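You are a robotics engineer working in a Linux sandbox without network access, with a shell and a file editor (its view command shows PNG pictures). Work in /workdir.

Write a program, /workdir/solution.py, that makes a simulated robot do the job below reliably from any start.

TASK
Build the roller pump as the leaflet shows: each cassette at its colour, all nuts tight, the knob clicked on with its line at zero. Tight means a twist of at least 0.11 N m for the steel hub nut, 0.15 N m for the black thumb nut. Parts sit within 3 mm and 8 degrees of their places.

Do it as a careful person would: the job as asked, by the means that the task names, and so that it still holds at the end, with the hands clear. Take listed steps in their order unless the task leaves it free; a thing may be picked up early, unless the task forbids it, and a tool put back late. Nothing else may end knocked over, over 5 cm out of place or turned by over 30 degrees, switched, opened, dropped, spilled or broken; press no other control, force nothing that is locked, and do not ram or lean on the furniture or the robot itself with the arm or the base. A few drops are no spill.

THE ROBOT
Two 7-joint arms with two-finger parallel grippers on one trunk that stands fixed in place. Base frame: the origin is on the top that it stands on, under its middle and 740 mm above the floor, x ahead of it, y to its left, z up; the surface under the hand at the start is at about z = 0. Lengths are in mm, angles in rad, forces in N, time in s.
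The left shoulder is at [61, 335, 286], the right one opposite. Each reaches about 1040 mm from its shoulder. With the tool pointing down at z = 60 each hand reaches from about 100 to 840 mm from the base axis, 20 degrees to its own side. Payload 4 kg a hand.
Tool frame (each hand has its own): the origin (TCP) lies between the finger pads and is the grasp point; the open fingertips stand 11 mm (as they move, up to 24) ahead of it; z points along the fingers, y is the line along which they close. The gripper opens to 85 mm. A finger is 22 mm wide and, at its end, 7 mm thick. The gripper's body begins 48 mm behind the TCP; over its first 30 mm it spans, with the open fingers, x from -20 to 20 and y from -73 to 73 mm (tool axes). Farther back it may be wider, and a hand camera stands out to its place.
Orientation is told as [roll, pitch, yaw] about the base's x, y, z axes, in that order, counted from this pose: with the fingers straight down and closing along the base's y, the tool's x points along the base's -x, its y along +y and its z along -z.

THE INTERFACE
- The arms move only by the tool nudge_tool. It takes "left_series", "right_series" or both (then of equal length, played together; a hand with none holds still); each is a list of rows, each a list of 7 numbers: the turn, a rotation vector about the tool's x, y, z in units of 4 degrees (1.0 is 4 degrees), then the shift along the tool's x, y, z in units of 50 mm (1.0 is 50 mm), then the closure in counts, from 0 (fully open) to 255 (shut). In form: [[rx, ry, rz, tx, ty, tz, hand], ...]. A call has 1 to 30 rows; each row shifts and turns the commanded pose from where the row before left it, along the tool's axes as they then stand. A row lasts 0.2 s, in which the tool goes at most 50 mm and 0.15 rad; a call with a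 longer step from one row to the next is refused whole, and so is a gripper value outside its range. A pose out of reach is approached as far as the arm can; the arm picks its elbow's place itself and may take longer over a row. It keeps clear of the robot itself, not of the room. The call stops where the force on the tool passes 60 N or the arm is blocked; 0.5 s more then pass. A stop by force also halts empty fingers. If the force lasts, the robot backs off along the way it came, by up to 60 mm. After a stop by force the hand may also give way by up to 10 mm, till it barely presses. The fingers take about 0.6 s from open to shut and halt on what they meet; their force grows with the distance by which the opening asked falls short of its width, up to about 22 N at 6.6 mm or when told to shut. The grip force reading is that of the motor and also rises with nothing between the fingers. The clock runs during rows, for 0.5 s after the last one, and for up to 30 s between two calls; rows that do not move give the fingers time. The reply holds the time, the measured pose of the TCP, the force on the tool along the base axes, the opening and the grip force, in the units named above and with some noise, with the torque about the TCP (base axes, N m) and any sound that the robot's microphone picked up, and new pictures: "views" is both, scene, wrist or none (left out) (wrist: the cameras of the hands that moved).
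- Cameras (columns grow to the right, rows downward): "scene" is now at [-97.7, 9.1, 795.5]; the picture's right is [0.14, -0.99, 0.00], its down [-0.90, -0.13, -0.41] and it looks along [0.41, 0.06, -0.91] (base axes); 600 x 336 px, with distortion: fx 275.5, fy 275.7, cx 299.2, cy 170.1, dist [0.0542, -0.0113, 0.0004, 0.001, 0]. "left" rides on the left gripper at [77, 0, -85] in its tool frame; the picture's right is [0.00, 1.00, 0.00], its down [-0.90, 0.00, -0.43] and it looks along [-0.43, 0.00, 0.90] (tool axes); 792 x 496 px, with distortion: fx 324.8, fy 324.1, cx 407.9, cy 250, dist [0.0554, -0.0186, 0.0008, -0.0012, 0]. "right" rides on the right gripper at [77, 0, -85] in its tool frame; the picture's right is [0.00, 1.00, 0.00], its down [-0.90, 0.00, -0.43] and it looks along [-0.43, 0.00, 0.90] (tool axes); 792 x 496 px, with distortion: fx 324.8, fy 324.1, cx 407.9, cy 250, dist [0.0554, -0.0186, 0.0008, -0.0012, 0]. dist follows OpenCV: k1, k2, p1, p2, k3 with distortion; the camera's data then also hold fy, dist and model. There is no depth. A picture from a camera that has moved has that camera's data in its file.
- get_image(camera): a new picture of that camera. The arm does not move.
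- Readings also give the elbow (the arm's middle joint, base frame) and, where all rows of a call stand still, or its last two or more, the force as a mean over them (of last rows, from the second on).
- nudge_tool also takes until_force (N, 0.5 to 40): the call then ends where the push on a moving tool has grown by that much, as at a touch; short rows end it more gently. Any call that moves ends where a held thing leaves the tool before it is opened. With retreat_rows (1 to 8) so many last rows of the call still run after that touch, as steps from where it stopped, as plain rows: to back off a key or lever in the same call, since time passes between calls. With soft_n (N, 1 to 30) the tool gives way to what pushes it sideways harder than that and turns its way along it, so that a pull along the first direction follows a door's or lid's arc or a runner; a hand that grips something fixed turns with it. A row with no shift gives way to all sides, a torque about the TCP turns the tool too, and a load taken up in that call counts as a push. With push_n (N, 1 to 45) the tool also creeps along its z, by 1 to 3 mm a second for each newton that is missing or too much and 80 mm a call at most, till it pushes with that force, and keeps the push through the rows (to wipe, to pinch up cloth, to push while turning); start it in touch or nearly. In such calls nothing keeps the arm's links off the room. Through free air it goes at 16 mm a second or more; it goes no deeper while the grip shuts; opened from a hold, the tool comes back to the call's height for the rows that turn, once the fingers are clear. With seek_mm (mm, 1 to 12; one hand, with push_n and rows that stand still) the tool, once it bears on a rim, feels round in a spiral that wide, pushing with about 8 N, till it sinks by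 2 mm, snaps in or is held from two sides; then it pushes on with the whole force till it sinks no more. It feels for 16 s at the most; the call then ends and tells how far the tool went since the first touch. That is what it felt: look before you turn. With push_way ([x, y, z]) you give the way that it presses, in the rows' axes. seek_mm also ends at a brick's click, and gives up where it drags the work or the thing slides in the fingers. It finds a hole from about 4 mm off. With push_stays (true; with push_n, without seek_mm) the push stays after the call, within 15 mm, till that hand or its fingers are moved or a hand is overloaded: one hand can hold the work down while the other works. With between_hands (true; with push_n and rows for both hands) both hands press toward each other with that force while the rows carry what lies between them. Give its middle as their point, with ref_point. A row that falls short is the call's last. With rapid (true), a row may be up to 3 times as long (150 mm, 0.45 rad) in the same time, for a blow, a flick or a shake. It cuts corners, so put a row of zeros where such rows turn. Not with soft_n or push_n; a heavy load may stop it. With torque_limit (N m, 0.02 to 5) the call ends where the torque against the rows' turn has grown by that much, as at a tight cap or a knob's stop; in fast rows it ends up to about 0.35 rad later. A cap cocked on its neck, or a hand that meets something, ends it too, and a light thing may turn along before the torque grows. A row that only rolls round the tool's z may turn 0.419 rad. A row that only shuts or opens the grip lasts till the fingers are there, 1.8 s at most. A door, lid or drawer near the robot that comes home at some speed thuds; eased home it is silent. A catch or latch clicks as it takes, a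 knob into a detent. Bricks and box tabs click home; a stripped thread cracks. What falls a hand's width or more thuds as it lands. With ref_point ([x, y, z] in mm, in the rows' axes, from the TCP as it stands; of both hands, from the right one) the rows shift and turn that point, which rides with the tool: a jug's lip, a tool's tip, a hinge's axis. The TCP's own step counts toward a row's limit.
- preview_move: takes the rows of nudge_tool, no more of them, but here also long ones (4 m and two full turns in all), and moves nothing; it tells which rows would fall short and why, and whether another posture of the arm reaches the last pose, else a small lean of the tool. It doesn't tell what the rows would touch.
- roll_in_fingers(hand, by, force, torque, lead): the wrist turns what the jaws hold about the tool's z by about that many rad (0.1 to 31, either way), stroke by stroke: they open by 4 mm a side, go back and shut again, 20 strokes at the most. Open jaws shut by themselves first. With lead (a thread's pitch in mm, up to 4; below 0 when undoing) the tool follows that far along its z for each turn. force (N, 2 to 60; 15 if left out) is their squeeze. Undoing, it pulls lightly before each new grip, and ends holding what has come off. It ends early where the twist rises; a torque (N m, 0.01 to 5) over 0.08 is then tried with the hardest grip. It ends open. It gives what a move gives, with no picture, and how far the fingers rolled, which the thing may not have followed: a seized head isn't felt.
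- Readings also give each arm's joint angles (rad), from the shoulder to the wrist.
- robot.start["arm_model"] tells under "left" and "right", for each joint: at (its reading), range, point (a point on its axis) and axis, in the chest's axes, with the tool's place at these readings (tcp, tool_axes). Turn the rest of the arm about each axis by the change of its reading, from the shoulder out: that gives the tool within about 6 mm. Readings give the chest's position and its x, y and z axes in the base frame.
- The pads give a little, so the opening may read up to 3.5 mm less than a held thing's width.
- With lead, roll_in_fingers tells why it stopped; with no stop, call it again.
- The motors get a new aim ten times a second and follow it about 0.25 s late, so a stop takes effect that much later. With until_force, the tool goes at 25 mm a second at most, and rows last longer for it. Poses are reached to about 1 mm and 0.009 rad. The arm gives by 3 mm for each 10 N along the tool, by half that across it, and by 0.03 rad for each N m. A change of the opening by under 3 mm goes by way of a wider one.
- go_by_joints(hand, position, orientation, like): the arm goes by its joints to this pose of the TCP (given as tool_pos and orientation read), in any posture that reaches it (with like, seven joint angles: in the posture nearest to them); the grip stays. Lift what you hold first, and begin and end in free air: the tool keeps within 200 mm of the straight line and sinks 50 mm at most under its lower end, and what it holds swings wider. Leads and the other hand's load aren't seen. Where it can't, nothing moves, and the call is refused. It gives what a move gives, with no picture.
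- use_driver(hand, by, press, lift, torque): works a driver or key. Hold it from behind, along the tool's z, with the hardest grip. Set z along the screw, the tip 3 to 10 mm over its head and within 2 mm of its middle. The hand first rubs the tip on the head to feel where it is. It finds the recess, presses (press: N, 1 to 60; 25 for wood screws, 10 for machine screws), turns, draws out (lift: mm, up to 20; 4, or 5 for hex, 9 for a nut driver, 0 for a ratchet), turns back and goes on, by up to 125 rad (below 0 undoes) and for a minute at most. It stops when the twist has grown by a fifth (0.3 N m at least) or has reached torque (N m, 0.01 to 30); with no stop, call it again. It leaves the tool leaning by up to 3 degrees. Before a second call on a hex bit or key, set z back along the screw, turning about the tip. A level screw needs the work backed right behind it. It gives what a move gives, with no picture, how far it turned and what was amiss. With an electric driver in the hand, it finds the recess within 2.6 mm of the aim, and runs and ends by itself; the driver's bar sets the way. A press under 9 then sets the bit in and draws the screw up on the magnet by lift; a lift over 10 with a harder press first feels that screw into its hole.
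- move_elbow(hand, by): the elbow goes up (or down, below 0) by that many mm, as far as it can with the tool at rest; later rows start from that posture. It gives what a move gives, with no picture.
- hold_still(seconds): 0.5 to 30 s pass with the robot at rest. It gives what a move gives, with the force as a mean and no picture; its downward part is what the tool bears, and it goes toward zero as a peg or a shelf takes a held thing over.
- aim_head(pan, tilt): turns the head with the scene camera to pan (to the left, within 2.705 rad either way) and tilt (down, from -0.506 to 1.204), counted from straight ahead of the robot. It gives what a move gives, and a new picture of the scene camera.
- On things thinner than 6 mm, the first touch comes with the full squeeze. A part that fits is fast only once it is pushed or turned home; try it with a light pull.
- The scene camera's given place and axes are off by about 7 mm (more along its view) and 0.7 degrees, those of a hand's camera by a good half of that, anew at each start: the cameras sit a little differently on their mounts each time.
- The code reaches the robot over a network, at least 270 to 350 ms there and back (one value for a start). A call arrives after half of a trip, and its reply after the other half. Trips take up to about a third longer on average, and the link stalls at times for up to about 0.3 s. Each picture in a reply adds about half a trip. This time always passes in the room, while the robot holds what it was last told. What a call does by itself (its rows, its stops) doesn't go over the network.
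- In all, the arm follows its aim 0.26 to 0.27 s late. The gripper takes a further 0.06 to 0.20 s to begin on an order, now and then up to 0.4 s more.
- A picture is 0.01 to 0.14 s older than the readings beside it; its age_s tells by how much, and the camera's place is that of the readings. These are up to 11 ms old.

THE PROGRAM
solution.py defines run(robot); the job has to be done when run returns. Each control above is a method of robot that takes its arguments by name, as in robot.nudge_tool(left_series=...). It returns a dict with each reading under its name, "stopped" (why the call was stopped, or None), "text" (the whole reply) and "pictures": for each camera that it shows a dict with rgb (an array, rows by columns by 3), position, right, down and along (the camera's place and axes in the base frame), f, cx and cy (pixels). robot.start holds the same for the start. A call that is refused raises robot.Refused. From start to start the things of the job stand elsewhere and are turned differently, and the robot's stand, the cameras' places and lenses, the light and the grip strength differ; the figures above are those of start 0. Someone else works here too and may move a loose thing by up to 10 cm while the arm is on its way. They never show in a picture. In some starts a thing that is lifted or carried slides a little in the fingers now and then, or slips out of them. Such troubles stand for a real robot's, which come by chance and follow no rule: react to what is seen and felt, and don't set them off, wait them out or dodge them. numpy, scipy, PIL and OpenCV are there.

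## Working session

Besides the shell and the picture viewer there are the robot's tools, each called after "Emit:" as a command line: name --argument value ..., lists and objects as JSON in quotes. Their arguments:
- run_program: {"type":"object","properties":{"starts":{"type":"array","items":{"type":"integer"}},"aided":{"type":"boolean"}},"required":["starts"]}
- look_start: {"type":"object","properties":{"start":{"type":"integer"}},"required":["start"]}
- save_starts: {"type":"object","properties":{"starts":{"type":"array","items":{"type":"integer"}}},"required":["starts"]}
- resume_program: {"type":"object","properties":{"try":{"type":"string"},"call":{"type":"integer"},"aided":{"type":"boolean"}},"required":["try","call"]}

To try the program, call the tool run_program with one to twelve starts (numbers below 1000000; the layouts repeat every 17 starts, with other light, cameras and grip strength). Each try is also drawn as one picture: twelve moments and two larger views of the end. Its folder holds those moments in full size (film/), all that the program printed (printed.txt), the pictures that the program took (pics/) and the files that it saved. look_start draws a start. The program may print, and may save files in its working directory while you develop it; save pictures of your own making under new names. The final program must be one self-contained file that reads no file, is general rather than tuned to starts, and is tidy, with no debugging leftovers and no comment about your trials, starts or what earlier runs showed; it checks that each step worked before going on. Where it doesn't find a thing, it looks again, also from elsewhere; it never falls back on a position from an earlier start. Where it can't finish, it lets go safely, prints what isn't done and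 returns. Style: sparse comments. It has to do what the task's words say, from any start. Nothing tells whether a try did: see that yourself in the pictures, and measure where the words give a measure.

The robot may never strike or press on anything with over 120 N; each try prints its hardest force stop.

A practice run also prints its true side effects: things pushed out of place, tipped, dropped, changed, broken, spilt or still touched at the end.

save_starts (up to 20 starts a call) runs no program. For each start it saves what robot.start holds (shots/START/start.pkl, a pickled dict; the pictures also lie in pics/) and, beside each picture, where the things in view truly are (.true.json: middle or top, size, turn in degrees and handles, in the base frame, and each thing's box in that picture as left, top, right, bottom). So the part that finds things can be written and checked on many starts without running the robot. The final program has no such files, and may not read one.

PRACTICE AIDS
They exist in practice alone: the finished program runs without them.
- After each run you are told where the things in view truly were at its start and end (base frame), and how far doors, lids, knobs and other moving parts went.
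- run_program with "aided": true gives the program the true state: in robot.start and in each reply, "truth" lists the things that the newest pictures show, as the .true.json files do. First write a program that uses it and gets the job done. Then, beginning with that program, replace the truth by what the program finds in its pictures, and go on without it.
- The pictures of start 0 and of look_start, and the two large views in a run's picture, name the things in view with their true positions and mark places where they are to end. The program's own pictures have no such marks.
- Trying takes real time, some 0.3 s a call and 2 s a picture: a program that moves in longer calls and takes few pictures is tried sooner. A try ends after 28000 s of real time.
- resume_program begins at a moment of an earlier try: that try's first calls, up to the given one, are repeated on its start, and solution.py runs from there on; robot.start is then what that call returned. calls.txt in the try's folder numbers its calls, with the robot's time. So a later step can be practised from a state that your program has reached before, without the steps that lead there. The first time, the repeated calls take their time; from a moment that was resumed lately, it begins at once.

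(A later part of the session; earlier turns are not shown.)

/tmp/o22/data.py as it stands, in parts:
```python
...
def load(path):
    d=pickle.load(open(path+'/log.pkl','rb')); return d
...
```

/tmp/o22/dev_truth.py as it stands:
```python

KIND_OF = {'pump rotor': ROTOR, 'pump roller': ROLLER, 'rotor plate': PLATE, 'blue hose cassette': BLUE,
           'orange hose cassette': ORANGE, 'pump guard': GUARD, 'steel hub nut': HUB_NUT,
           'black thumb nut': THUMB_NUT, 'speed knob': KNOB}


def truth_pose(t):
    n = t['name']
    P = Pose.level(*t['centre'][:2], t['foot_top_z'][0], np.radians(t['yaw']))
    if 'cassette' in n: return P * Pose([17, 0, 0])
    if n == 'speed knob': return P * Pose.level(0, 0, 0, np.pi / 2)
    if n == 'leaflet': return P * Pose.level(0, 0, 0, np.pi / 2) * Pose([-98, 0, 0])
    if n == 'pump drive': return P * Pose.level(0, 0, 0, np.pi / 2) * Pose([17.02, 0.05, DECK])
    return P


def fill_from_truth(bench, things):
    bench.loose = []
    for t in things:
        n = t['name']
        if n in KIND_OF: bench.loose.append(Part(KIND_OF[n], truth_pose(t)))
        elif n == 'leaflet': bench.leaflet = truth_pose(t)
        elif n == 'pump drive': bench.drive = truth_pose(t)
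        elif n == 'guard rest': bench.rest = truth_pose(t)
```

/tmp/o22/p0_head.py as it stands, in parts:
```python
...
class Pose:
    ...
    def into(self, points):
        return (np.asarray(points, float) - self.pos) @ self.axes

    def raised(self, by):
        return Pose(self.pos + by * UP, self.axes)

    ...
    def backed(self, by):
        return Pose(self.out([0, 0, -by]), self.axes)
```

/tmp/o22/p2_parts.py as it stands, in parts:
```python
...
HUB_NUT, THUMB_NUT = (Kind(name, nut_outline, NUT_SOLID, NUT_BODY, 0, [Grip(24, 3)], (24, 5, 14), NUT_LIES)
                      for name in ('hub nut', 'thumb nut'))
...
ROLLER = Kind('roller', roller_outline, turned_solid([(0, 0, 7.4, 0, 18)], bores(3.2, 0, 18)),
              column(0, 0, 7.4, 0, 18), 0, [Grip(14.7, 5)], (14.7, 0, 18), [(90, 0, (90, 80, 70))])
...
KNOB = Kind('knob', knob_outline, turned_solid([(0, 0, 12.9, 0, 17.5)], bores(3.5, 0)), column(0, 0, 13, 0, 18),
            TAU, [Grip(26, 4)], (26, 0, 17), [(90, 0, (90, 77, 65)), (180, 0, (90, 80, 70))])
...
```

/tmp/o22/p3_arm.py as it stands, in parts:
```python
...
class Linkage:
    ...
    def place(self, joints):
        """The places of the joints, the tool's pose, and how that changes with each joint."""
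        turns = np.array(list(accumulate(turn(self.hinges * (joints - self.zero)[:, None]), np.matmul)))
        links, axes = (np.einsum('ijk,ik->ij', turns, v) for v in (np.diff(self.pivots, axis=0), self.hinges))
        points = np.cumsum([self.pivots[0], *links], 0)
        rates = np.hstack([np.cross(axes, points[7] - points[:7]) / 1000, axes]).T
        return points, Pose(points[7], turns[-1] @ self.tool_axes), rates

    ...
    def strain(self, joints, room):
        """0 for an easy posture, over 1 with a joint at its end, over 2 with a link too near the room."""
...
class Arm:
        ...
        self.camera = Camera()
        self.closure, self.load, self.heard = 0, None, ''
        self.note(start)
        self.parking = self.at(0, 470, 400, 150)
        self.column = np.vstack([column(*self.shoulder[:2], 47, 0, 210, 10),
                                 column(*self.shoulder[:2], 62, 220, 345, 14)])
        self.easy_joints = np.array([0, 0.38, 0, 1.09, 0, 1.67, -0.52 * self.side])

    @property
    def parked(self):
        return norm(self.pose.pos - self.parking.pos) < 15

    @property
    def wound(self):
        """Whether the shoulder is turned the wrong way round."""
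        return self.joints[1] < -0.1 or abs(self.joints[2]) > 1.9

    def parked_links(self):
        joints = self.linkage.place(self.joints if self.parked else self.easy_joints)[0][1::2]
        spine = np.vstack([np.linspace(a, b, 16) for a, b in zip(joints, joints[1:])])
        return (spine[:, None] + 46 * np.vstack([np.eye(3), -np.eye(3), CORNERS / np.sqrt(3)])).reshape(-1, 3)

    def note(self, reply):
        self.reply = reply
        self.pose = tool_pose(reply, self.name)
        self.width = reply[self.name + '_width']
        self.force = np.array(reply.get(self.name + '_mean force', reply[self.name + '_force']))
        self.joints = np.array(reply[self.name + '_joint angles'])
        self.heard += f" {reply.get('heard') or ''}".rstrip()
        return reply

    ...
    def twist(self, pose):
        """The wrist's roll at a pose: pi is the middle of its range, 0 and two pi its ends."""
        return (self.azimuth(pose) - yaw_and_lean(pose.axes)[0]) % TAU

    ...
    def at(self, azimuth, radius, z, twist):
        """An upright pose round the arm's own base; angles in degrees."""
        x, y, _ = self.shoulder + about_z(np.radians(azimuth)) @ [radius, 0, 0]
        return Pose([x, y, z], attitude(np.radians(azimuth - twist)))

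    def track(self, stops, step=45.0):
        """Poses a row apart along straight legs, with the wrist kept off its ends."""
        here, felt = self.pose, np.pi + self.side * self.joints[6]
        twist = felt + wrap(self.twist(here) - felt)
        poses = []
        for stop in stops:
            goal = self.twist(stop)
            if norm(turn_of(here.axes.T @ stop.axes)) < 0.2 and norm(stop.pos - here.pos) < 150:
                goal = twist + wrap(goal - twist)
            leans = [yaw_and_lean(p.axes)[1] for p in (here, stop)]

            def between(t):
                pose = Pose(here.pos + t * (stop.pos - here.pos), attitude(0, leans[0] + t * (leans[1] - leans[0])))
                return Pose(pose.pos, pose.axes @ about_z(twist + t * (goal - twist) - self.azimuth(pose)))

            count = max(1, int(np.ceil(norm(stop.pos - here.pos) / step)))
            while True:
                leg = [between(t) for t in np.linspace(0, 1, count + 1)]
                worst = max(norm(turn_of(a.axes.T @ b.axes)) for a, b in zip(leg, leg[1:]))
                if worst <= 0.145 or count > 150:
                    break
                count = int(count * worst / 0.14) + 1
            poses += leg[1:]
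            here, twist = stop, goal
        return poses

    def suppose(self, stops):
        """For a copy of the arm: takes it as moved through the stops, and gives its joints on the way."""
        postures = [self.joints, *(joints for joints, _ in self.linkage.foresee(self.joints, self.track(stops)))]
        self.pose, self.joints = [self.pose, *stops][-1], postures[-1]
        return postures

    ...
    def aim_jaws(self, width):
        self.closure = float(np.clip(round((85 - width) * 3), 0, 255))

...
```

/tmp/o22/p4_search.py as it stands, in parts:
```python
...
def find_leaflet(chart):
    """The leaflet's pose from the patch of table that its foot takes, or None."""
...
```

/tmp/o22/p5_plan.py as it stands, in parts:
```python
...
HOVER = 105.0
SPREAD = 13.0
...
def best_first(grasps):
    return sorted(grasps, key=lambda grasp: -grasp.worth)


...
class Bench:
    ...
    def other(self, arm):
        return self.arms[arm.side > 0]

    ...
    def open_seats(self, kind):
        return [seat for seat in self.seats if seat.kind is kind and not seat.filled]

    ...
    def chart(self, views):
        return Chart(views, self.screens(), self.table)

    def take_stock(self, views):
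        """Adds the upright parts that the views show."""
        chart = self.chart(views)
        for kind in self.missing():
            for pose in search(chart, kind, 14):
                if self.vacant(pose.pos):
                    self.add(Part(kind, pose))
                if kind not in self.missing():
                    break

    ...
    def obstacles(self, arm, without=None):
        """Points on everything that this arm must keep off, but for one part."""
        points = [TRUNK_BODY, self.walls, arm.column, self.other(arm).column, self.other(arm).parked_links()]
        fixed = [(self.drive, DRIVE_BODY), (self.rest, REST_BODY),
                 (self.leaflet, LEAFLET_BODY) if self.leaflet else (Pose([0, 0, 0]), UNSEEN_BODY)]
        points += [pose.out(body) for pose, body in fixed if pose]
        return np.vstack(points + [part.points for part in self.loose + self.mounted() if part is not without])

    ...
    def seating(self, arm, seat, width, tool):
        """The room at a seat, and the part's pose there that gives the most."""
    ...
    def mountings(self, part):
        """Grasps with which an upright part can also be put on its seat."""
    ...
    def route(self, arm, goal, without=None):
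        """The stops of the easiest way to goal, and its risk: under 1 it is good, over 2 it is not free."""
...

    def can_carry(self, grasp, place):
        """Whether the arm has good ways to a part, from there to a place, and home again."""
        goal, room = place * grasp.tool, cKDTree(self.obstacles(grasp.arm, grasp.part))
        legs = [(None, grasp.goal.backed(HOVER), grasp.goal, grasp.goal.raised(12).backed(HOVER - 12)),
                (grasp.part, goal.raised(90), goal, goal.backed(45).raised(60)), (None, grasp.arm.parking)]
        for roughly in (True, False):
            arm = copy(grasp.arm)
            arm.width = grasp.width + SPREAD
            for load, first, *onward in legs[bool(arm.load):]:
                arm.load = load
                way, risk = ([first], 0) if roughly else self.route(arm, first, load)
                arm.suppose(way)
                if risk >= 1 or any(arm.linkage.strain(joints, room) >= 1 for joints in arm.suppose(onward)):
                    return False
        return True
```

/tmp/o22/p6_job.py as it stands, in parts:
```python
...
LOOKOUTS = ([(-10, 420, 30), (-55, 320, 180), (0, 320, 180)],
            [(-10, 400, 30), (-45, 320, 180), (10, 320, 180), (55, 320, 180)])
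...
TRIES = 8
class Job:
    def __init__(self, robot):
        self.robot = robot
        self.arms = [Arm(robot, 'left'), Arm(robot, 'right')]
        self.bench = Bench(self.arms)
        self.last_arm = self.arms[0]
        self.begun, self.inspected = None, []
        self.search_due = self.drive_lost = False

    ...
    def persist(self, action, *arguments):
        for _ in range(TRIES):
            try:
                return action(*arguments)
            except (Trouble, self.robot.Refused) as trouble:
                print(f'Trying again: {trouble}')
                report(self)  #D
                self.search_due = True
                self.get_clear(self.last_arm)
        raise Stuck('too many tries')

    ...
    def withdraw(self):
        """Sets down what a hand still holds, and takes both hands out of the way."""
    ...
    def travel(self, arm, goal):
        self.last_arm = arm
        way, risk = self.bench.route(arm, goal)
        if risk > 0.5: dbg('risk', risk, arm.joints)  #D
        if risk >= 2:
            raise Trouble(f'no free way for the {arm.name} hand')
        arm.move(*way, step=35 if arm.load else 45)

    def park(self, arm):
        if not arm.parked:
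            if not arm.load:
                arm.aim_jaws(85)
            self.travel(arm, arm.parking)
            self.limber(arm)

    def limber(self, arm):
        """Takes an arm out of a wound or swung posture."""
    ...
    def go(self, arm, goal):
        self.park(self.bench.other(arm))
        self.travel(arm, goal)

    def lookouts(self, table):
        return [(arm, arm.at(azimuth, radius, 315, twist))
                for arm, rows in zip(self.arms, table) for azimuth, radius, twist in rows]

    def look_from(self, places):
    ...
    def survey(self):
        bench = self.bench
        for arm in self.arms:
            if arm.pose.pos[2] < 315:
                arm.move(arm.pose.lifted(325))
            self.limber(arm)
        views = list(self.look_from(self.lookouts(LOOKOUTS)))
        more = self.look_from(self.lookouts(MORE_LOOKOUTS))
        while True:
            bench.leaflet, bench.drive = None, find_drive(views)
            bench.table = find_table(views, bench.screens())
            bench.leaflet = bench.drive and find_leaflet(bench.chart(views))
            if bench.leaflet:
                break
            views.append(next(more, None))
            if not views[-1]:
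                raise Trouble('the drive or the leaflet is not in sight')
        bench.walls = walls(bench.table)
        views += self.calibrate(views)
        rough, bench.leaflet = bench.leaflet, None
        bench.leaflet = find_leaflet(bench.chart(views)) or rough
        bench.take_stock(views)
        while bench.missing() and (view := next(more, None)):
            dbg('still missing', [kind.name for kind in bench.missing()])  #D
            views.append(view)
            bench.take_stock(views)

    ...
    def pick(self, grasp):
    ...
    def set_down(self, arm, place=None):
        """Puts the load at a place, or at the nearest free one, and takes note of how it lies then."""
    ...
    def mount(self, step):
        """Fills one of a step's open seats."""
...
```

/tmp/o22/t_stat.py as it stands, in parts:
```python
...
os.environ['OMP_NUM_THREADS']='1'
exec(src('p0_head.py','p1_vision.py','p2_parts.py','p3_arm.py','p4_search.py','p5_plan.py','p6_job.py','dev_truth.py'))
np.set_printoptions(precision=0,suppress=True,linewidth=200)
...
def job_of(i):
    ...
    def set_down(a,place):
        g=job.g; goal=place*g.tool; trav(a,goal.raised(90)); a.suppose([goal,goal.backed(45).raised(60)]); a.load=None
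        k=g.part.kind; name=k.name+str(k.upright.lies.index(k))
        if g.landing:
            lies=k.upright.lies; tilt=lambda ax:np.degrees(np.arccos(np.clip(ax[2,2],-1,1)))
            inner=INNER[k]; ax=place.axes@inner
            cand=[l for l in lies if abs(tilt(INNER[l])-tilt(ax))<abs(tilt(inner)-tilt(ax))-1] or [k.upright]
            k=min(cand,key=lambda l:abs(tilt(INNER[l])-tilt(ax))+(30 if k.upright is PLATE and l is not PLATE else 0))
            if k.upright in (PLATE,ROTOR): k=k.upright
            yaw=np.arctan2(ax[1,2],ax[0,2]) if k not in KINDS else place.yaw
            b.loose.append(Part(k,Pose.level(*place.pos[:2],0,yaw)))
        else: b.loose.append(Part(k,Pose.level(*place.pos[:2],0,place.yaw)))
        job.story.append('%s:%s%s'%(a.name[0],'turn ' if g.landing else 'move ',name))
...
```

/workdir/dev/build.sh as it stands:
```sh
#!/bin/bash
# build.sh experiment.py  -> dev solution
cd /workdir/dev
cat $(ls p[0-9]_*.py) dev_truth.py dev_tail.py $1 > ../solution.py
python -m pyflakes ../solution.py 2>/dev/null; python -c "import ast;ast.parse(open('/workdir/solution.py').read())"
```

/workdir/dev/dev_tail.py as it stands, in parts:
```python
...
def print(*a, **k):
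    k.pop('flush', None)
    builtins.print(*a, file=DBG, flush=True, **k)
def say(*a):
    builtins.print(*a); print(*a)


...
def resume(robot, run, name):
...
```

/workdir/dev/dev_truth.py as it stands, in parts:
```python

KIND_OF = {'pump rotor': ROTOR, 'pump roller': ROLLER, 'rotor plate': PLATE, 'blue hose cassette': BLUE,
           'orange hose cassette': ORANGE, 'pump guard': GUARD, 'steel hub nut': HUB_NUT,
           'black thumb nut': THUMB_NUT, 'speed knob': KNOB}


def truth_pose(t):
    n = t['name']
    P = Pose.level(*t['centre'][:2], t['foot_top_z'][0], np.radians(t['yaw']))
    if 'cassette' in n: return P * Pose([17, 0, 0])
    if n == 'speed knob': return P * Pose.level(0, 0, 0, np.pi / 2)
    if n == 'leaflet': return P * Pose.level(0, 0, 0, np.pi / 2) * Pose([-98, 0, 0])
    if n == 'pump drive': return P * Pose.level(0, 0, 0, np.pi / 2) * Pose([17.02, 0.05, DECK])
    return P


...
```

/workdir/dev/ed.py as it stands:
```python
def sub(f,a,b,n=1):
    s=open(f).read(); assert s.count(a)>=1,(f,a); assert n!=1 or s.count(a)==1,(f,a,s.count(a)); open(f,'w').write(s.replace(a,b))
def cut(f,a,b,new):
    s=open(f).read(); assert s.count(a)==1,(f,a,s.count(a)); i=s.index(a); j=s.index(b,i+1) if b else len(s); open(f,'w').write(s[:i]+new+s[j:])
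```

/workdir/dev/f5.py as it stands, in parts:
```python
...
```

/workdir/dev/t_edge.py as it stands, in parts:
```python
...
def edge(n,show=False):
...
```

```bash
cd /workdir/dev; python f5.py 029_start521 left 268 296 | cut -c1-150; grep -n "^\[2[6-9][0-9] \|<2[6-9][0-9] " ../runs/029_start521/dbg.txt | cut -c1-200 | tail -22;  python f5.py 013_start9 right 154 158 "pump drive" | cut -c1-220; python f5.py 013_start9 left 154 158 "pump drive" | cut -c1-220
```

```text
268 nudge_tool 1 566.9 [179.  26. 131.] [-0.   -0.    2.42] [ 0.5 -0.1  0.7] [ 2.04  0.52  1.16  2.17  2.5  -0.86 -2.89] [-26. 136. 649.] None ([560.0
269 nudge_tool 1 568.0 [179.  26. 131.] [-0.    0.    2.42] [ 0.1  0.9 -0.1] [ 2.04  0.51  1.16  2.18  2.5  -0.85 -2.89] [-28. 136. 647.] None ([560.0
270 move_elbow 0 569.9 [179.  25. 131.] [0.   0.   2.42] [ 0.   0.  -0.3] [ 1.92  0.43  0.95  2.17  2.64 -0.78 -3.06] [  9. 158. 666.] None ([560.0, -
271 nudge_tool 1 571.0 [179.  26.  89.] [-0.   -0.    2.41] [-0.3 -0.8  0.3] [ 1.82  0.52  0.84  2.22  2.5  -0.66 -2.92] [ 18. 121. 648.] None ([560.0
272 move_elbow 0 572.3 [179.  26.  89.] [0.   0.   2.41] [-0.8 -0.2  0.4] [ 1.74  0.48  0.73  2.22  2.58 -0.62 -3.  ] [ 34. 134. 658.] None ([560.0, -
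273 nudge_tool 1 573.6 [182.  26.  45.] [-0.    0.    2.42] [ 0.2 -0.9 -1.1] [ 1.63  0.59  0.6   2.25  2.41 -0.49 -2.86] [ 52.  92. 630.] None ([560.0
274 nudge_tool 1 574.8 [181.  26.  45.] [0.   0.   2.42] [-0.1 -0.1 -0.2] [ 1.63  0.59  0.6   2.25  2.41 -0.49 -2.86] [ 54.  95. 633.] None ([560.0, -
275 nudge_tool 4 576.6 [177.  26.  27.] [0.   0.   2.41] [-0.8 -0.5  0.1] [ 1.65  0.65  0.62  2.27  2.27 -0.47 -2.73] [ 44.  72. 619.] None ([560.0, -
276 nudge_tool 1 577.7 [178.  26.  27.] [0.   0.   2.42] [ 0.  -0.3  0.5] [ 1.65  0.65  0.62  2.27  2.27 -0.47 -2.73] [ 48.  74. 620.] None ([560.0, -
277 nudge_tool 1 579.2 [178.  26.  27.] [0.   0.   2.41] [-0.3  0.8  0.3] [ 1.64  0.65  0.61  2.27  2.27 -0.47 -2.72] [ 49.  77. 618.] None ([560.0, -
278 nudge_tool 1 580.3 [178.  26.  27.] [0.   0.   2.41] [-0.6  0.6  0. ] [ 1.64  0.65  0.61  2.27  2.27 -0.47 -2.72] [ 46.  74. 619.] None ([560.0, -
279 nudge_tool 1 581.6 [179.  27.  39.] [0.  0.  2.4] [ 0.2 -0.1 -0.8] [ 1.68  0.62  0.66  2.27  2.31 -0.51 -2.76] [ 36.  82. 626.] None ([560.0, -71.
280 move_elbow 0 583.0 [179.  27.  39.] [0.   0.   2.41] [-1.1  0.5 -0.1] [ 1.62  0.6   0.58  2.26  2.39 -0.47 -2.83] [ 54.  88. 629.] None ([560.0, -
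281 nudge_tool 4 584.7 [179.  27. 132.] [-0.    0.    2.41] [-0.2  0.7 -0.5] [ 2.01  0.48  1.1   2.18  2.56 -0.82 -2.94] [-16. 145. 656.] None ([560.0
282 nudge_tool 1 589.9 [179.  27. 132.] [-0.    0.    2.41] [0.  0.  0.5] [ 2.01  0.48  1.1   2.18  2.56 -0.83 -2.95] [-16. 145. 656.] thud ([560.0, -
283 nudge_tool 2 591.2 [179.  27. 132.] [-0.    0.    2.41] [ 0.1  0.2 -0.9] [ 2.01  0.48  1.1   2.18  2.56 -0.83 -2.94] [-16. 145. 656.] None ([560.0
284 nudge_tool 1 592.5 [179.  27. 132.] [-0.    0.    2.41] [-0.8 -0.4 -0.1] [ 2.01  0.48  1.1   2.18  2.56 -0.83 -2.94] [-16. 145. 656.] None ([560.0
285 nudge_tool 4 594.2 [178.  26. 192.] [-0.    0.    2.41] [-0.3 -0.2  0.1] [ 2.24  0.47  1.44  2.08  2.6  -1.06 -2.95] [-54. 171. 656.] None ([560.0
286 move_elbow 0 595.6 [178.  26. 192.] [-0.    0.    2.41] [ 0.3  0.1 -0.5] [ 2.23  0.45  1.4   2.08  2.63 -1.04 -2.98] [-46. 177. 663.] None ([560.0
287 nudge_tool 1 597.4 [181.  21. 207.] [-0.    0.    2.29] [ 0.7  0.4 -0.1] [ 2.25  0.44  1.44  2.04  2.65 -1.09 -2.88] [-48. 179. 666.] None ([560.0
288 move_elbow 0 598.9 [181.  21. 207.] [-0.    0.    2.29] [-0.3  0.   0. ] [ 2.19  0.35  1.29  2.04  2.75 -1.03 -3.01] [-20. 200. 680.] None ([560.0
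289 nudge_tool 1 600.0 [182.  17. 221.] [-0.    0.    2.18] [-0.2  0.9 -0.2] [ 2.23  0.35  1.32  2.    2.76 -1.08 -2.91] [-21. 205. 678.] None ([560.0
290 move_elbow 0 601.4 [182.  16. 221.] [-0.    0.    2.18] [ 0.2  0.2 -0.2] [ 2.16  0.3   1.2   2.    2.83 -1.05 -2.99] [ -4. 216. 686.] None ([560.0
291 nudge_tool 2 602.7 [184.   7. 250.] [0.   0.   1.94] [-0.8  0.3  1. ] [ 2.21  0.3   1.29  1.92  2.83 -1.16 -2.75] [-10. 224. 683.] None ([560.0, -
292 nudge_tool 1 603.9 [184.   7. 249.] [0.   0.   1.94] [ 1.3  0.2 -0.6] [ 2.21  0.3   1.29  1.92  2.83 -1.16 -2.75] [ -9. 221. 686.] None ([560.0, -
293 nudge_tool 1 605.6 [184.   8. 259.] [0.   0.   1.94] [-0.2  0.2 -0.3] [ 2.25  0.29  1.33  1.89  2.83 -1.19 -2.75] [-12. 225. 686.] None ([560.0, -
294 move_elbow 0 608.0 [184.   8. 259.] [ 0.   -0.    1.94] [ 1.1 -0.8 -0.2] [ 1.79  0.16  0.69  1.88  3.03 -1.14 -3.  ] [ 50. 261. 701.] None ([560.0
295 nudge_tool 6 610.3 [142. -39. 112.] [ 0.  -0.   2.1] [0.8 0.2 0.1] [ 2.13  0.7   1.18  2.04  2.33 -0.97 -2.61] [-77.  89. 603.] None ([560.0, -71.
296 nudge_tool 1 611.5 [142. -38. 112.] [ 0.  -0.   2.1] [ 0.3 -0.6  0.4] [ 2.13  0.7   1.18  2.05  2.33 -0.97 -2.61] [-79.  90. 604.] None ([560.0, -
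139:   <261 move_elbow> left hand out of reach, approached as far as the arm can: row 1
140:   <263 move_elbow> left hand out of reach, approached as far as the arm can: row 1
141:   <265 move_elbow> left hand out of reach, approached as far as the arm can: row 1
142:   <267 move_elbow> left hand out of reach, approached as far as the arm can: row 1
143:[269 568] sight [-0.67  0.39  0.  ] -0.00 0.60 0.90
144:   <270 move_elbow> left hand out of reach, approached as far as the arm can: row 1
145:   <272 move_elbow> left hand out of reach, approached as far as the arm can: row 1
146:[274 575] close [-0.13 -0.15 -0.  ] 0.00 0.81
147:[278 580] shut 24.80 [ 0.04 -0.57 -0.08] [0.55 0.25 0.06]
148:[278 580] held [ 0.06 -0.06 26.81] [ 0.17 -0.01 -0.03] [0.   1.24 0.  ] 0.92
149:   <280 move_elbow> left hand out of reach, approached as far as the arm can: row 1
150:   <282 nudge_tool> heard: thud
151:[285 594] risk 1.35 [ 2.24  0.47  1.44  2.08  2.6  -1.06 -2.95]
152:   <286 move_elbow> left hand out of reach, approached as far as the arm can: row 1
153:   <288 move_elbow> left hand out of reach, approached as far as the arm can: row 1
154:   <290 move_elbow> left hand out of reach, approached as far as the arm can: row 1
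155:[292 604] suspect thumb nut [142.94 -40.66   0.  ]
156:[292 604] risk 1.24 [ 2.21  0.3   1.29  1.92  2.83 -1.16 -2.75]
157:   <294 move_elbow> left hand out of reach, approached as far as the arm can: row 1
158:   <297 move_elbow> left hand out of reach, approached as far as the arm can: row 1
159:   <299 move_elbow> left hand out of reach, approached as far as the arm can: row 1
154 nudge_tool 12 397.4 [ 390. -418.  114.] [-0.   -0.    1.57] [-0.7  0.2  0.1] [ 0.47  0.53  1.02  2.15 -0.65  0.8  -0.6 ] [ 259. -239.  643.] None ([323.0, -200.0, 54.0], -90.0, 0) 
155 move_elbow 0 399.4 [ 391. -418.  114.] [-0.   -0.    1.57] [-0.1 -0.1  0.8] [ 0.18  0.41  0.59  2.15 -0.37  0.68 -0.91] [ 231. -307.  668.] None ([323.0, -200.0, 54.0], -90.0, 0) 
156 nudge_tool 1 400.5 [ 390. -418.  114.] [-0.   -0.    1.57] [ 0.4 -0.6  0.3] [ 0.18  0.41  0.59  2.15 -0.37  0.68 -0.91] [ 229. -307.  671.] None ([323.0, -200.0, 54.0], -90.0, 0) 
157 nudge_tool 21 412.4 [234. -32. 133.] [ 0.   -0.01 -2.1 ] [-0.5 -0.1  0.7] [ 0.89  0.36 -0.19  2.08  0.1   0.72 -0.1 ] [ 156. -221.  682.] None ([283.0, -89.0, 54.0], -129.0, 0) 
158 nudge_tool 1 413.5 [234. -32. 133.] [-0.  -0.  -2.1] [-0.2  0.2  0.4] [ 0.89  0.36 -0.19  2.08  0.1   0.71 -0.1 ] [ 156. -222.  681.] None ([283.0, -89.0, 54.0], -129.0, 0) 
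154 nudge_tool 0 397.4 [526. 327. 401.] [ 0.    0.01 -2.62] [-0.6  0.2  0.4] [ 0.36  0.39  0.59  1.12 -0.22  1.68 -0.35] [214. 280. 675.] None ([323.0, -200.0, 54.0], -90.0, 0) 
155 move_elbow 0 399.4 [526. 327. 401.] [ 0.    0.01 -2.62] [0.1 0.9 0. ] [ 0.36  0.39  0.59  1.12 -0.22  1.68 -0.35] [214. 280. 675.] None ([323.0, -200.0, 54.0], -90.0, 0) 
156 nudge_tool 0 400.5 [526. 327. 401.] [ 0.    0.01 -2.62] [-0.3 -0.1  0.6] [ 0.36  0.39  0.59  1.12 -0.22  1.68 -0.35] [214. 280. 675.] None ([323.0, -200.0, 54.0], -90.0, 0) 
157 nudge_tool 0 412.4 [526. 327. 401.] [ 0.    0.01 -2.62] [ 0.4 -0.3 -0.1] [ 0.36  0.39  0.59  1.12 -0.22  1.68 -0.35] [214. 280. 675.] None ([283.0, -89.0, 54.0], -129.0, 0) 
158 nudge_tool 0 413.5 [526. 327. 401.] [ 0.    0.01 -2.62] [-0.8 -0.7  0.5] [ 0.36  0.39  0.59  1.12 -0.22  1.68 -0.35] [214. 280. 675.] None ([283.0, -89.0, 54.0], -129.0, 0) 
```

```bash
cd /workdir/dev; cat > f6.py <<'EOF'
import pickle,glob,sys,numpy as np
np.set_printoptions(precision=2,suppress=True,linewidth=200)
tot=0
for f in sorted(glob.glob('/workdir/runs/0[12]*/log.pkl')):
    if f.split('/')[3][:3]<'014': continue
    L=pickle.load(open(f,'rb'))[0]; tot+=1
    for h in ('left','right'):
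        q=np.array([r[h+'_joint angles'] for n,name,kw,r in L]); ns=[e[0] for e in L]
        neg=q[:,5]<0
        if neg.any():
            i=neg.argmax(); print(f.split('/')[3],h,'first',ns[i],'count',neg.sum(),'last',ns[np.flatnonzero(neg)[-1]],'of',ns[-1],q[i-1],q[i])
print(tot)
EOF
python f6.py
```

```text
015_start1 left first 141 count 9 last 149 of 280 [ 0.18  0.39  0.31  1.08 -0.12  1.69 -0.43] [ 0.66  0.59 -0.5   2.15 -0.45 -0.47  0.15]
015_start12 left first 174 count 2 last 175 of 252 [ 0.73  0.32  0.78  1.53 -0.22  1.39 -2.39] [ 0.07  0.79  0.38  1.77  0.18 -0.05 -0.59]
015_start2 left first 183 count 7 last 189 of 226 [ 0.92  0.5   0.41  2.17  0.64  0.12 -0.93] [ 1.25  0.64  0.81  2.27  0.58 -0.13 -1.02]
015_start6 right first 46 count 6 last 51 of 252 [ 1.03  1.06 -0.5   0.79  0.44  1.37 -0.11] [ 1.47  0.61  0.43  2.21  0.09 -0.72 -0.35]
015_start7 left first 103 count 6 last 108 of 218 [ 0.55  0.46  0.71  2.31  0.16  0.12 -0.92] [ 0.37  0.63  0.57  2.28  0.14 -0.04 -0.9 ]
015_start7 right first 84 count 17 last 181 of 218 [ 0.62  0.53 -0.16  1.79  0.27  1.11  0.39] [ 1.46  0.9   0.56  1.43  0.26 -0.04 -0.7 ]
015_start8 left first 182 count 6 last 187 of 194 [ 0.38  0.49 -0.01  1.92  0.47  0.74  1.36] [ 1.15  1.15 -0.09  1.29 -0.3  -0.58  0.28]
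015_start9 left first 194 count 2 last 195 of 275 [ 0.91  0.39  1.08  1.53 -0.35  1.43 -2.25] [-0.25  0.74 -0.2   1.89 -0.22 -0.18  0.38]
015_start9 right first 243 count 33 last 275 of 275 [-1.08  0.65  0.23  1.69  0.22  0.59  2.12] [-1.9   0.64 -0.46  2.1  -0.45 -0.09  1.52]
029_start521 left first 168 count 144 last 311 of 311 [ 0.3   0.48 -0.33  2.36 -1.12  0.22  2.08] [-0.02  0.73 -0.81  2.38 -1.31 -0.16  2.33]
77
```

```bash
cd /workdir/dev; python f5.py 029_start521 left 165 182 | cut -c1-128; grep -n "^\[1[67][0-9] \|<1[67][0-9] " ../runs/029_start521/dbg.txt | cut -c1-200 | tail -22
```

```text
165 nudge_tool 10 386.8 [299.  57. 119.] [0.   0.42 1.57] [-0.5 -1.1  0.2] [ 0.45  0.34 -0.12  2.33 -0.93  0.39  1.87] [189. 272
166 nudge_tool 1 388.1 [300.  54.  84.] [0.   0.42 1.57] [ 0.8  0.2 -0.3] [ 0.3   0.48 -0.33  2.36 -1.11  0.22  2.08] [243. 280.
167 move_elbow 0 389.2 [300.  54.  84.] [0.   0.42 1.57] [0.4 0.1 0.4] [ 0.3   0.48 -0.33  2.36 -1.12  0.22  2.08] [243. 280. 66
168 nudge_tool 1 390.9 [298.  58.  53.] [-0.    0.41  1.57] [ 1.3 -0.4  0. ] [-0.02  0.73 -0.81  2.38 -1.31 -0.16  2.33] [334. 3
169 nudge_tool 1 391.9 [298.  57.  53.] [-0.    0.41  1.57] [-0.2 -0.1 -0.8] [-0.02  0.73 -0.81  2.38 -1.3  -0.17  2.31] [336. 3
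170 move_elbow 0 397.8 [298.  57.  53.] [-0.    0.41  1.57] [ 0.2 -0.2 -0.3] [ 0.15  0.63 -0.54  2.39  0.71 -0.05  0.28] [304. 2
171 nudge_tool 1 398.8 [298.  56.  40.] [-0.    0.42  1.56] [-0.3 -0.1 -0.4] [ 0.2   0.66 -0.47  2.4   0.72 -0.12  0.31] [311. 2
172 nudge_tool 9 401.5 [300.  55.  29.] [-0.    0.42  1.56] [0.4 0.3 0.2] [ 0.27  0.68 -0.38  2.39  0.77 -0.16  0.25] [313. 266.
173 nudge_tool 1 403.0 [299.  55.  29.] [-0.    0.42  1.57] [ 0.1 -0.2  1.1] [ 0.29  0.68 -0.37  2.4   0.76 -0.17  0.25] [314. 2
174 nudge_tool 1 404.1 [299.  64.  50.] [-0.01  0.41  1.57] [-0.5 -0.8  0.2] [ 0.16  0.63 -0.51  2.4   0.8  -0.08  0.22] [303. 2
175 move_elbow 0 406.8 [299.  63.  49.] [-0.    0.42  1.57] [-0.3 -0.1  0.7] [ 0.49  0.56 -0.07  2.41  1.4  -0.32 -0.4 ] [259. 2
176 nudge_tool 4 408.6 [297.  74. 130.] [-0.01  0.42  1.57] [-0.3 -0.5  0.7] [ 0.64  0.28  0.15  2.36  2.15 -0.49 -1.18] [157. 2
177 nudge_tool 10 414.7 [453. 149. 196.] [-0.   -0.    2.44] [-0.6 -0.1  0.9] [ 0.95  0.47  0.75  1.74  2.78 -1.07 -2.51] [181. 
178 nudge_tool 6 416.8 [502. 268. 331.] [ 0.    0.   -3.02] [ 0.1 -0.5 -0.7] [ 0.94  0.64  1.48  1.41  2.51 -1.65 -2.8 ] [222. 1
179 move_elbow 0 418.9 [502. 267. 331.] [ 0.    0.   -3.02] [ 0.1 -0.2 -0.5] [ 0.79  0.44  1.02  1.41  2.77 -1.5  -3.05] [196. 2
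180 nudge_tool 4 420.6 [529. 331. 400.] [-0.    0.   -2.61] [ 0.2  0.  -0.3] [ 0.68  0.7   1.6   1.11  2.38 -1.93 -3.06] [283. 1
181 move_elbow 0 421.8 [529. 330. 400.] [-0.    0.   -2.62] [ 0.4 -0.9  0.2] [ 0.68  0.7   1.6   1.11  2.38 -1.93 -3.06] [283. 1
182 nudge_tool 0 426.2 [529. 331. 400.] [-0.    0.   -2.62] [ 1.1 -0.1  0.1] [ 0.68  0.7   1.6   1.11  2.38 -1.93 -3.06] [283. 1
80:[163 382] shut 15.00 [0.   0.43 0.96] [0.   0.26 0.34]
81:[163 382] held [ 1.37 -0.16 32.35] [-0.01  0.02 -0.24] [-0.  -0.9  0. ] 0.86
82:   <167 move_elbow> left hand out of reach, approached as far as the arm can: row 1
83:[169 392] in hand [0.1  0.   0.43] [ 0.    0.65 -0.  ] 0.77
84:   <170 move_elbow> left hand out of reach, approached as far as the arm can: row 1
85:   <172 nudge_tool> stopped in row 9 (left hand): the force on the tool changed by as much as was asked; the commanded pose now lies on the row's line, as far along as the tool got
86:[172 402] set down [299.14  41.45   0.  ] [ 0.79 -0.81  0.08] [0.4 0.3 0.2]
87:   <175 move_elbow> left hand out of reach, approached as far as the arm can: row 1
88:[176 409] STAGED roller 0 drive [np.float64(144.5), np.float64(184.9), np.float64(143.3), np.float64(3.2)]
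89:[176 409] pick roller 0 [299.91  40.69   0.  ] right -10.20 14.70 [-24.    -0.07] 154.74
90:[176 409] risk 1.41 [ 0.64  0.28  0.15  2.36  2.15 -0.49 -1.18]
91:   <179 move_elbow> left hand out of reach, approached as far as the arm can: row 1
```

```bash
cd /workdir/dev; export OMP_NUM_THREADS=1 OPENBLAS_NUM_THREADS=1; python - <<'EOF'
from ed import *
sub('p3_arm.py','''    @property
    def wound(self):
        """Whether the shoulder is turned the wrong way round."""
        return self.joints[1] < -0.1 or abs(self.joints[2]) > 1.9
''','''    @property
    def flipped(self):
        """Whether the wrist is turned the wrong way round."""
        return self.joints[5] < 0 and abs(self.joints[4]) > 1.6

    @property
    def wound(self):
        """Whether the shoulder or the wrist is."""
        return self.joints[1] < -0.1 or abs(self.joints[2]) > 1.9 or self.flipped

    @property
    def haven(self):
        """The parking place, with the roll that it has now if the wrist is flipped."""
        return self.at(0, 470, 400, np.degrees(self.twist(self.pose))) if self.flipped else self.parking
''')
sub('p3_arm.py','''        here, felt = self.pose, np.pi + self.side * self.joints[6]
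''','''        here = self.pose
        felt = np.pi if self.flipped else np.pi + self.side * self.joints[6]
''')
sub('p6_job.py','''                arm.aim_jaws(85)
            self.travel(arm, arm.parking)
''','''                arm.aim_jaws(85)
            self.travel(arm, arm.haven)
''')
sub('p6_job.py','''            self.travel(arm, arm.parking)
            if arm.wound:''','''            self.travel(arm, arm.haven)
            if arm.wound:''')
sub('p6_job.py','''        self.park(self.bench.other(arm))
        self.travel(arm, goal)
''','''        self.park(self.bench.other(arm))
        if arm.flipped:
            self.limber(arm)
        self.travel(arm, goal)
''')
sub('p6_job.py','''                for arm, rows in zip(self.arms, table) for azimuth, radius, twist in rows]''',
'''                for arm, rows in zip(self.arms, table) for azimuth, radius, twist in rows if not arm.load]''')
sub('p6_job.py','''        rough, bench.leaflet = bench.leaflet, None
        bench.leaflet = find_leaflet(bench.chart(views)) or rough
''','''        bench.place_leaflet(views)
''')
sub('p5_plan.py','''    def take_stock(self, views):''','''    def place_leaflet(self, views):
        known, self.leaflet = self.leaflet, None
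        self.leaflet = find_leaflet(self.chart(views)) or known

    def take_stock(self, views):''')
sub('p6_job.py','self.search_due = self.drive_lost = False','self.search_due = self.drive_lost = self.leaflet_in_doubt = False')
sub('p6_job.py','''        for _ in range(TRIES):
            try:
                return action(*arguments)''','''        for attempt in range(TRIES):
            self.leaflet_in_doubt = attempt in (2, 5)
            try:
                return action(*arguments)''')
sub('p6_job.py','''        bench = self.bench
        for arm in self.arms:
            if arm.load:
                self.set_down(arm)
''','''        bench = self.bench
        if self.leaflet_in_doubt:
            bench.place_leaflet(list(self.look_from(self.lookouts(LOOKOUTS))))
        for arm in self.arms:
            if arm.load:
                self.set_down(arm)
''')
sub('p6_job.py','self.search_due = self.drive_lost = self.leaflet_in_doubt = False','self.search_due = self.drive_lost = self.leaflet_in_doubt = False')
EOF
cat > f7.py <<'EOF'
from t_edge import *
import t_stat
job,part,step=edge(117,True); b=job.bench
print([s.filled for s in b.seats],b.drive.pos,b.leaflet.pos)
cc=b.can_carry
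def can(g,p):
    r=cc(g,p); print('   can_carry',g.arm.name,g.part.pose.pos,p.pos,r,np.round(g.arm.joints,2).tolist()) if len(job.story) in (1,2) else 0; return r
b.can_carry=can
try: job.mount(step)
except Exception as e: print(e)
print(job.story)
EOF
python f7.py
```

```text
[True, True, False, True, True, False, False, False, False, False, False, False, False] [340.   0.  60.] [ 486. -122.    0.]
   can_carry left [575. 200.   0.] [340.  21.  70.] False [-0.45, 1.17, -0.23, 1.15, -0.7, 1.51, 2.36]
   can_carry left [575. 200.   0.] [340.  21.  70.] False [-0.45, 1.17, -0.23, 1.15, -0.7, 1.51, 2.36]
   can_carry left [575. 200.   0.] [340.  21.  70.] False [-0.45, 1.17, -0.23, 1.15, -0.7, 1.51, 2.36]
   can_carry left [575. 200.   0.] [575. 200.   0.] True [-0.45, 1.17, -0.23, 1.15, -0.7, 1.51, 2.36]
   can_carry left [575. 200.   0.] [340.  21.  70.] False [0.45, 0.7, 0.35, 1.46, -0.26, 1.03, -0.89]
   can_carry left [575. 200.   0.] [340.  21.  70.] False [0.45, 0.7, 0.35, 1.46, -0.26, 1.03, -0.89]
   can_carry left [575. 200.   0.] [340.  21.  70.] False [0.45, 0.7, 0.35, 1.46, -0.26, 1.03, -0.89]
   can_carry left [575. 200.   0.] [575. 200.   0.] True [0.45, 0.7, 0.35, 1.46, -0.26, 1.03, -0.89]
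no hand can take the roller
['l:turn roller1', 'l:move roller0', 'l:move roller0', 'l:move roller0', 'l:move roller0', 'l:move roller0', 'l:move roller0', 'l:move roller0']
```

```bash
cd /workdir/dev; export OMP_NUM_THREADS=1 OPENBLAS_NUM_THREADS=1; cat > f7.py <<'EOF'
from t_edge import *
import t_stat
job,part,step=edge(117,True); b=job.bench
part.kind=ROLLER; part.pose=Pose([575,200,0])
for g in b.mountings(part)[:6]:
    seat=b.open_seats(ROLLER)[0]; rm,place=b.seating(g.arm,seat,g.width,g.tool)
    goal, room = place * g.tool, cKDTree(b.obstacles(g.arm, g.part))
    legs = [(None, g.goal.backed(HOVER), g.goal, g.goal.raised(12).backed(HOVER - 12)),(g.part, goal.raised(90), goal, goal.backed(45).raised(60)), (None, g.arm.parking)]
    out=[]
    for roughly in (True,False):
        arm=copy(g.arm); arm.width=g.width+SPREAD
        for load,first,*onward in legs:
            arm.load=load
            way,risk=([first],0) if roughly else b.route(arm,first,load)
            arm.suppose(way); out.append((round(float(risk),2),round(float(max(arm.linkage.strain(j,room) for j in arm.suppose(onward))),2)))
    print(g.arm.name,round(g.worth,1),round(np.degrees(g.arm.twist(g.goal))),round(rm,1),round(np.degrees(g.arm.twist(goal))),out)
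print(b.leaflet.yaw*57.3, b.leaflet.into(part.pose.pos))
EOF
python f7.py
python - <<'EOF'
from ed import *
sub('t_stat.py',"        k=g.part.kind; name=","        b.used.append((g.part.kind,place.pos[:2])); k=g.part.kind; name=")
EOF
python t_edge.py 117 115 125
```

```text
left 8.9 181 1.3 222 [(0.0, 0.0), (0.0, 0.0), (0.0, 0.0), (0.0, 0.0), (1.27, 0.0), (0.0, 0.0)]
left 8.9 166 1.3 222 [(0.0, 0.0), (0.0, 0.0), (0.0, 0.0), (0.0, 0.0), (1.26, 0.0), (0.0, 0.0)]
left 8.9 196 1.3 222 [(0.0, 0.0), (0.0, 0.0), (0.0, 0.0), (0.0, 0.0), (1.34, 0.0), (0.0, 0.0)]
left 8.9 151 1.3 222 [(0.0, 0.0), (0.0, 0.0), (0.0, 0.0), (0.0, 0.0), (1.33, 0.0), (0.0, 0.0)]
left 8.9 136 1.3 222 [(0.0, 0.0), (0.0, 0.0), (0.0, 0.0), (0.0, 0.0), (0.0, 0.0), (0.0, 0.0)]
left 8.9 121 1.3 222 [(0.0, 0.0), (0.0, 0.0), (0.0, 0.0), (0.0, 0.0), (0.0, 0.0), (0.0, 0.0)]
18.214862735765887 [185. 278.   0.]
(117, True, 'drive', 'roller', 1, array([316.,  92.]), ['l:turn roller1', 'l:move roller0', 'l:move roller0'], 8)
(115, False, 'drive', 'thumb nut', 2, array([316., -92.]), ['FAIL'], 25)
(125, False, 'drive', 'hub nut', 3, array([132.,  -3.]), ['FAIL'], 85)
leaflet 0 of 0
drive 1 of 3
parts 0 of 0
base 0 of 0
trunk 0 of 0
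```

```bash
cd /workdir/dev; cat > x13.py <<'EOF'


def experiment(robot):
    flipped = robot.start['left_joint angles'][5] < 0
    job = resume(robot, '029_start521' if flipped else '029_start529', 'surveyed' if flipped else 'mended 2')
    bench, (left, right) = job.bench, job.arms
    if flipped:
        say('before', left.joints, left.flipped)
        list(job.look_from(job.lookouts(LOOKOUTS)[1:3]))
        say('after', left.joints, left.flipped)
    else:
        job.last_arm = right
        say('believed', bench.leaflet.out([98, 0, 0]), np.degrees(bench.leaflet.yaw) - 90)
        known = bench.leaflet
        bench.place_leaflet(list(job.look_from(job.lookouts(LOOKOUTS))))
        say('both hands', bench.leaflet.out([98, 0, 0]), np.degrees(bench.leaflet.yaw) - 90)
        for arm in job.arms:
            grasp = best_first(g for p in bench.loose if p.kind in (KNOB, THUMB_NUT) for g in bench.mountings(p) if g.arm is arm)[0]
            job.pick(grasp)
            bench.place_leaflet(list(job.look_from(job.lookouts(LOOKOUTS))))
            say('load in', arm.name, bench.leaflet.out([98, 0, 0]), np.degrees(bench.leaflet.yaw) - 90)
            job.set_down(arm)
    job.withdraw()
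EOF
./build.sh x13.py; sed -n '176,178p' ../runs/029_start521/calls.txt | cut -c1-150
```

```text
176 408.6 s nudge_tool
177 414.7 s nudge_tool
178 416.8 s nudge_tool
```

Emit:
resume_program --try "029_start521" --call 176 --aided true

```text
start 521: the program ran to its end; ended at 436 s after 7 calls; force stops 0; side effects: none; picture: runs/030_start521/film.png
truly, at the start (base frame, mm): pump rotor middle [198.0, 301.0, 16.0], turned 92.0 degrees; pump roller middle [321.0, 228.0, 9.0], turned 176.0 degrees; pump roller middle [247.0, 182.0, 9.0], turned -123.0 degrees; pump roller middle [370.0, 273.0, 9.0], turned -154.0 degrees; rotor plate middle [369.0, 118.0, 7.0], turned -3.0 degrees; blue hose cassette middle [161.0, -93.0, 18.0], turned 89.0 degrees; orange hose cassette middle [198.0, -397.0, 18.0], turned 169.0 degrees; pump guard middle [309.0, -236.0, 16.0], turned -62.0 degrees; steel hub nut middle [428.0, 202.0, 7.0], turned -173.0 degrees; black thumb nut middle [191.0, -284.0, 7.0], turned 117.0 degrees; black thumb nut middle [361.0, -345.0, 7.0], turned -83.0 degrees; speed knob middle [475.0, 267.0, 9.0], turned 160.0 degrees; leaflet middle [560.0, -71.0, 133.0], turned -78.0 degrees; pump drive middle [323.0, -50.0, 54.0], turned -90.0 degrees; guard rest middle [309.0, -236.0, 7.0], turned -62.0 degrees
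truly, at the end (base frame, mm): pump rotor middle [198.0, 301.0, 16.0], turned 92.0 degrees; pump roller middle [299.0, 41.0, 9.0], turned -11.0 degrees; pump roller middle [321.0, 226.0, 9.0], turned -178.0 degrees; pump roller middle [247.0, 182.0, 9.0], turned -123.0 degrees; pump roller middle [314.0, 274.0, 9.0], turned -152.0 degrees; rotor plate middle [369.0, 118.0, 7.0], turned -3.0 degrees; blue hose cassette middle [161.0, -93.0, 18.0], turned 89.0 degrees; orange hose cassette middle [198.0, -397.0, 18.0], turned 169.0 degrees; pump guard middle [309.0, -236.0, 16.0], turned -62.0 degrees; steel hub nut middle [428.0, 202.0, 7.0], turned -173.0 degrees; black thumb nut middle [191.0, -284.0, 7.0], turned 117.0 degrees; black thumb nut middle [179.0, 26.0, 7.0], turned -169.0 degrees; speed knob middle [475.0, 267.0, 9.0], turned 160.0 degrees; leaflet middle [560.0, -71.0, 133.0], turned -78.0 degrees
before [ 0.64  0.28  0.15  2.36  2.15 -0.49 -1.18] True
after [-0.01  0.04 -0.01  1.8   0.    1.31 -0.  ] False
```

Emit:
resume_program --try "029_start529" --call 134 --aided true

```text
start 529: the program ran to its end; ended at 481 s after 74 calls; force stops 0; side effects: none; picture: runs/031_start529/film.png
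truly, at the start (base frame, mm): pump rotor middle [409.0, 125.0, 16.0], turned 89.0 degrees; pump roller middle [356.0, 9.0, 9.0], turned 78.0 degrees; pump roller middle [340.0, 82.0, 9.0], turned -146.0 degrees; pump roller middle [384.0, 47.0, 9.0], turned -45.0 degrees; rotor plate middle [254.0, -351.0, 7.0], turned -171.0 degrees; blue hose cassette middle [159.0, -313.0, 18.0], turned 1.0 degrees; pump guard middle [382.0, -367.0, 16.0], turned -94.0 degrees; steel hub nut middle [376.0, -59.0, 7.0], turned 43.0 degrees; black thumb nut middle [285.0, -464.0, 7.0], turned -19.0 degrees; black thumb nut middle [353.0, -515.0, 7.0], turned -114.0 degrees; speed knob middle [483.0, 127.0, 9.0], turned -88.0 degrees; leaflet middle [573.0, -330.0, 133.0], turned -76.0 degrees; pump drive middle [323.0, -200.0, 54.0], turned -90.0 degrees; guard rest middle [382.0, -367.0, 7.0], turned -94.0 degrees
truly, at the end (base frame, mm): pump rotor middle [409.0, 125.0, 16.0], turned 89.0 degrees; pump roller middle [474.0, -50.0, 9.0], turned 106.0 degrees; pump roller middle [340.0, 82.0, 9.0], turned -146.0 degrees; pump roller middle [216.0, 79.0, 9.0], turned -34.0 degrees; pump roller middle [384.0, 47.0, 9.0], turned -45.0 degrees; rotor plate middle [254.0, -351.0, 7.0], turned -171.0 degrees; blue hose cassette middle [159.0, -313.0, 18.0], turned 1.0 degrees; orange hose cassette middle [161.0, -459.0, 18.0], turned 62.0 degrees; pump guard middle [382.0, -367.0, 16.0], turned -94.0 degrees; steel hub nut middle [566.0, -628.0, 7.0], turned 111.0 degrees; black thumb nut middle [285.0, -464.0, 7.0], turned -19.0 degrees; black thumb nut middle [525.0, -325.0, 7.0], turned -42.0 degrees; speed knob middle [525.0, 300.0, 9.0], turned -31.0 degrees; leaflet middle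 [654.0, -406.0, 133.0], turned -83.0 degrees; guard rest middle [382.0, -367.0, 7.0], turned -94.0 degrees; pump drive middle [323.0, -200.0, 54.0], turned -90.0 degrees
believed [ 572.57 -330.05    0.  ] -76.78647889756542
both hands [ 629.35 -418.28    0.  ] -75.35408440973835
load in left [ 629.35 -418.28    0.  ] -75.35408440973835
load in right [863. 245.   0.] -90.0
```

```bash
cd /workdir/dev; cp final_v1.py ../solution.py; grep "leaflet\|load in\|both" ../runs/031_start529/dbg.txt | cut -c1-120; grep -h "leaflet edges" ../runs/029*/dbg.txt | awk '{printf "%s ", $5} END {print ""}'; sed -n 1,40p t_leaf2.py
```

```text
[151 352] leaflet score 0.74
[151 352] leaflet edges 0.79 [0. 2. 0.]
both hands [ 629.35 -418.28    0.  ] -75.35408440973835
[169 396] leaflet score 0.74
[169 396] leaflet edges 0.79 [0. 2. 0.]
load in left [ 629.35 -418.28    0.  ] -75.35408440973835
[195 455] leaflet score 0.34
[195 455] leaflet edges 0.27 [  2. -19.   0.]
load in right [863. 245.   0.] -90.0
0.53 0.66 0.59 0.71 0.53 0.69 0.52 0.66 0.45 0.70 0.51 0.70 0.45 0.63 0.50 0.73 0.40 0.65 0.59 0.64 
from t_leaf import *
rows=[]
for d in sys.argv[1:]:
    V,L,S=runviews(d); s=S[0][1]
    t=[t for n,name,kw,r in L if r.get('truth') for t in r['truth'] if t['name']=='leaflet'][0]
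    T=truth_pose(t); ims=[]
    for y in (210,-210):
        pt=T.out([15,y,20]); best=sorted((n for n in V if n<=s['calls'] and V[n].shows(pt[None],[])[0]),key=lambda n:norm(V[n].eye.pos-pt))[:3]
        for n in best+[None]*(3-len(best)):
            if n is None: ims.append(np.zeros((220,220,3),np.uint8)); continue
            v=V[n]; im=cv2.resize(v.rgb.clip(0,255).astype(np.uint8),None,fx=2,fy=2)
            for u in v.project(T.out(OUT[::3,:3])): cv2.circle(im,(int(2*u[0]+.5),int(2*u[1]+.5)),1,(255,0,0),-1)
            c=2*v.project(pt); ims.append(cv2.getRectSubPix(im,(220,220),(float(c[0]),float(c[1]))))
    rows.append(np.hstack(ims))
cv2.imwrite('/tmp/leaf.png',np.vstack(rows)[...,::-1])
```

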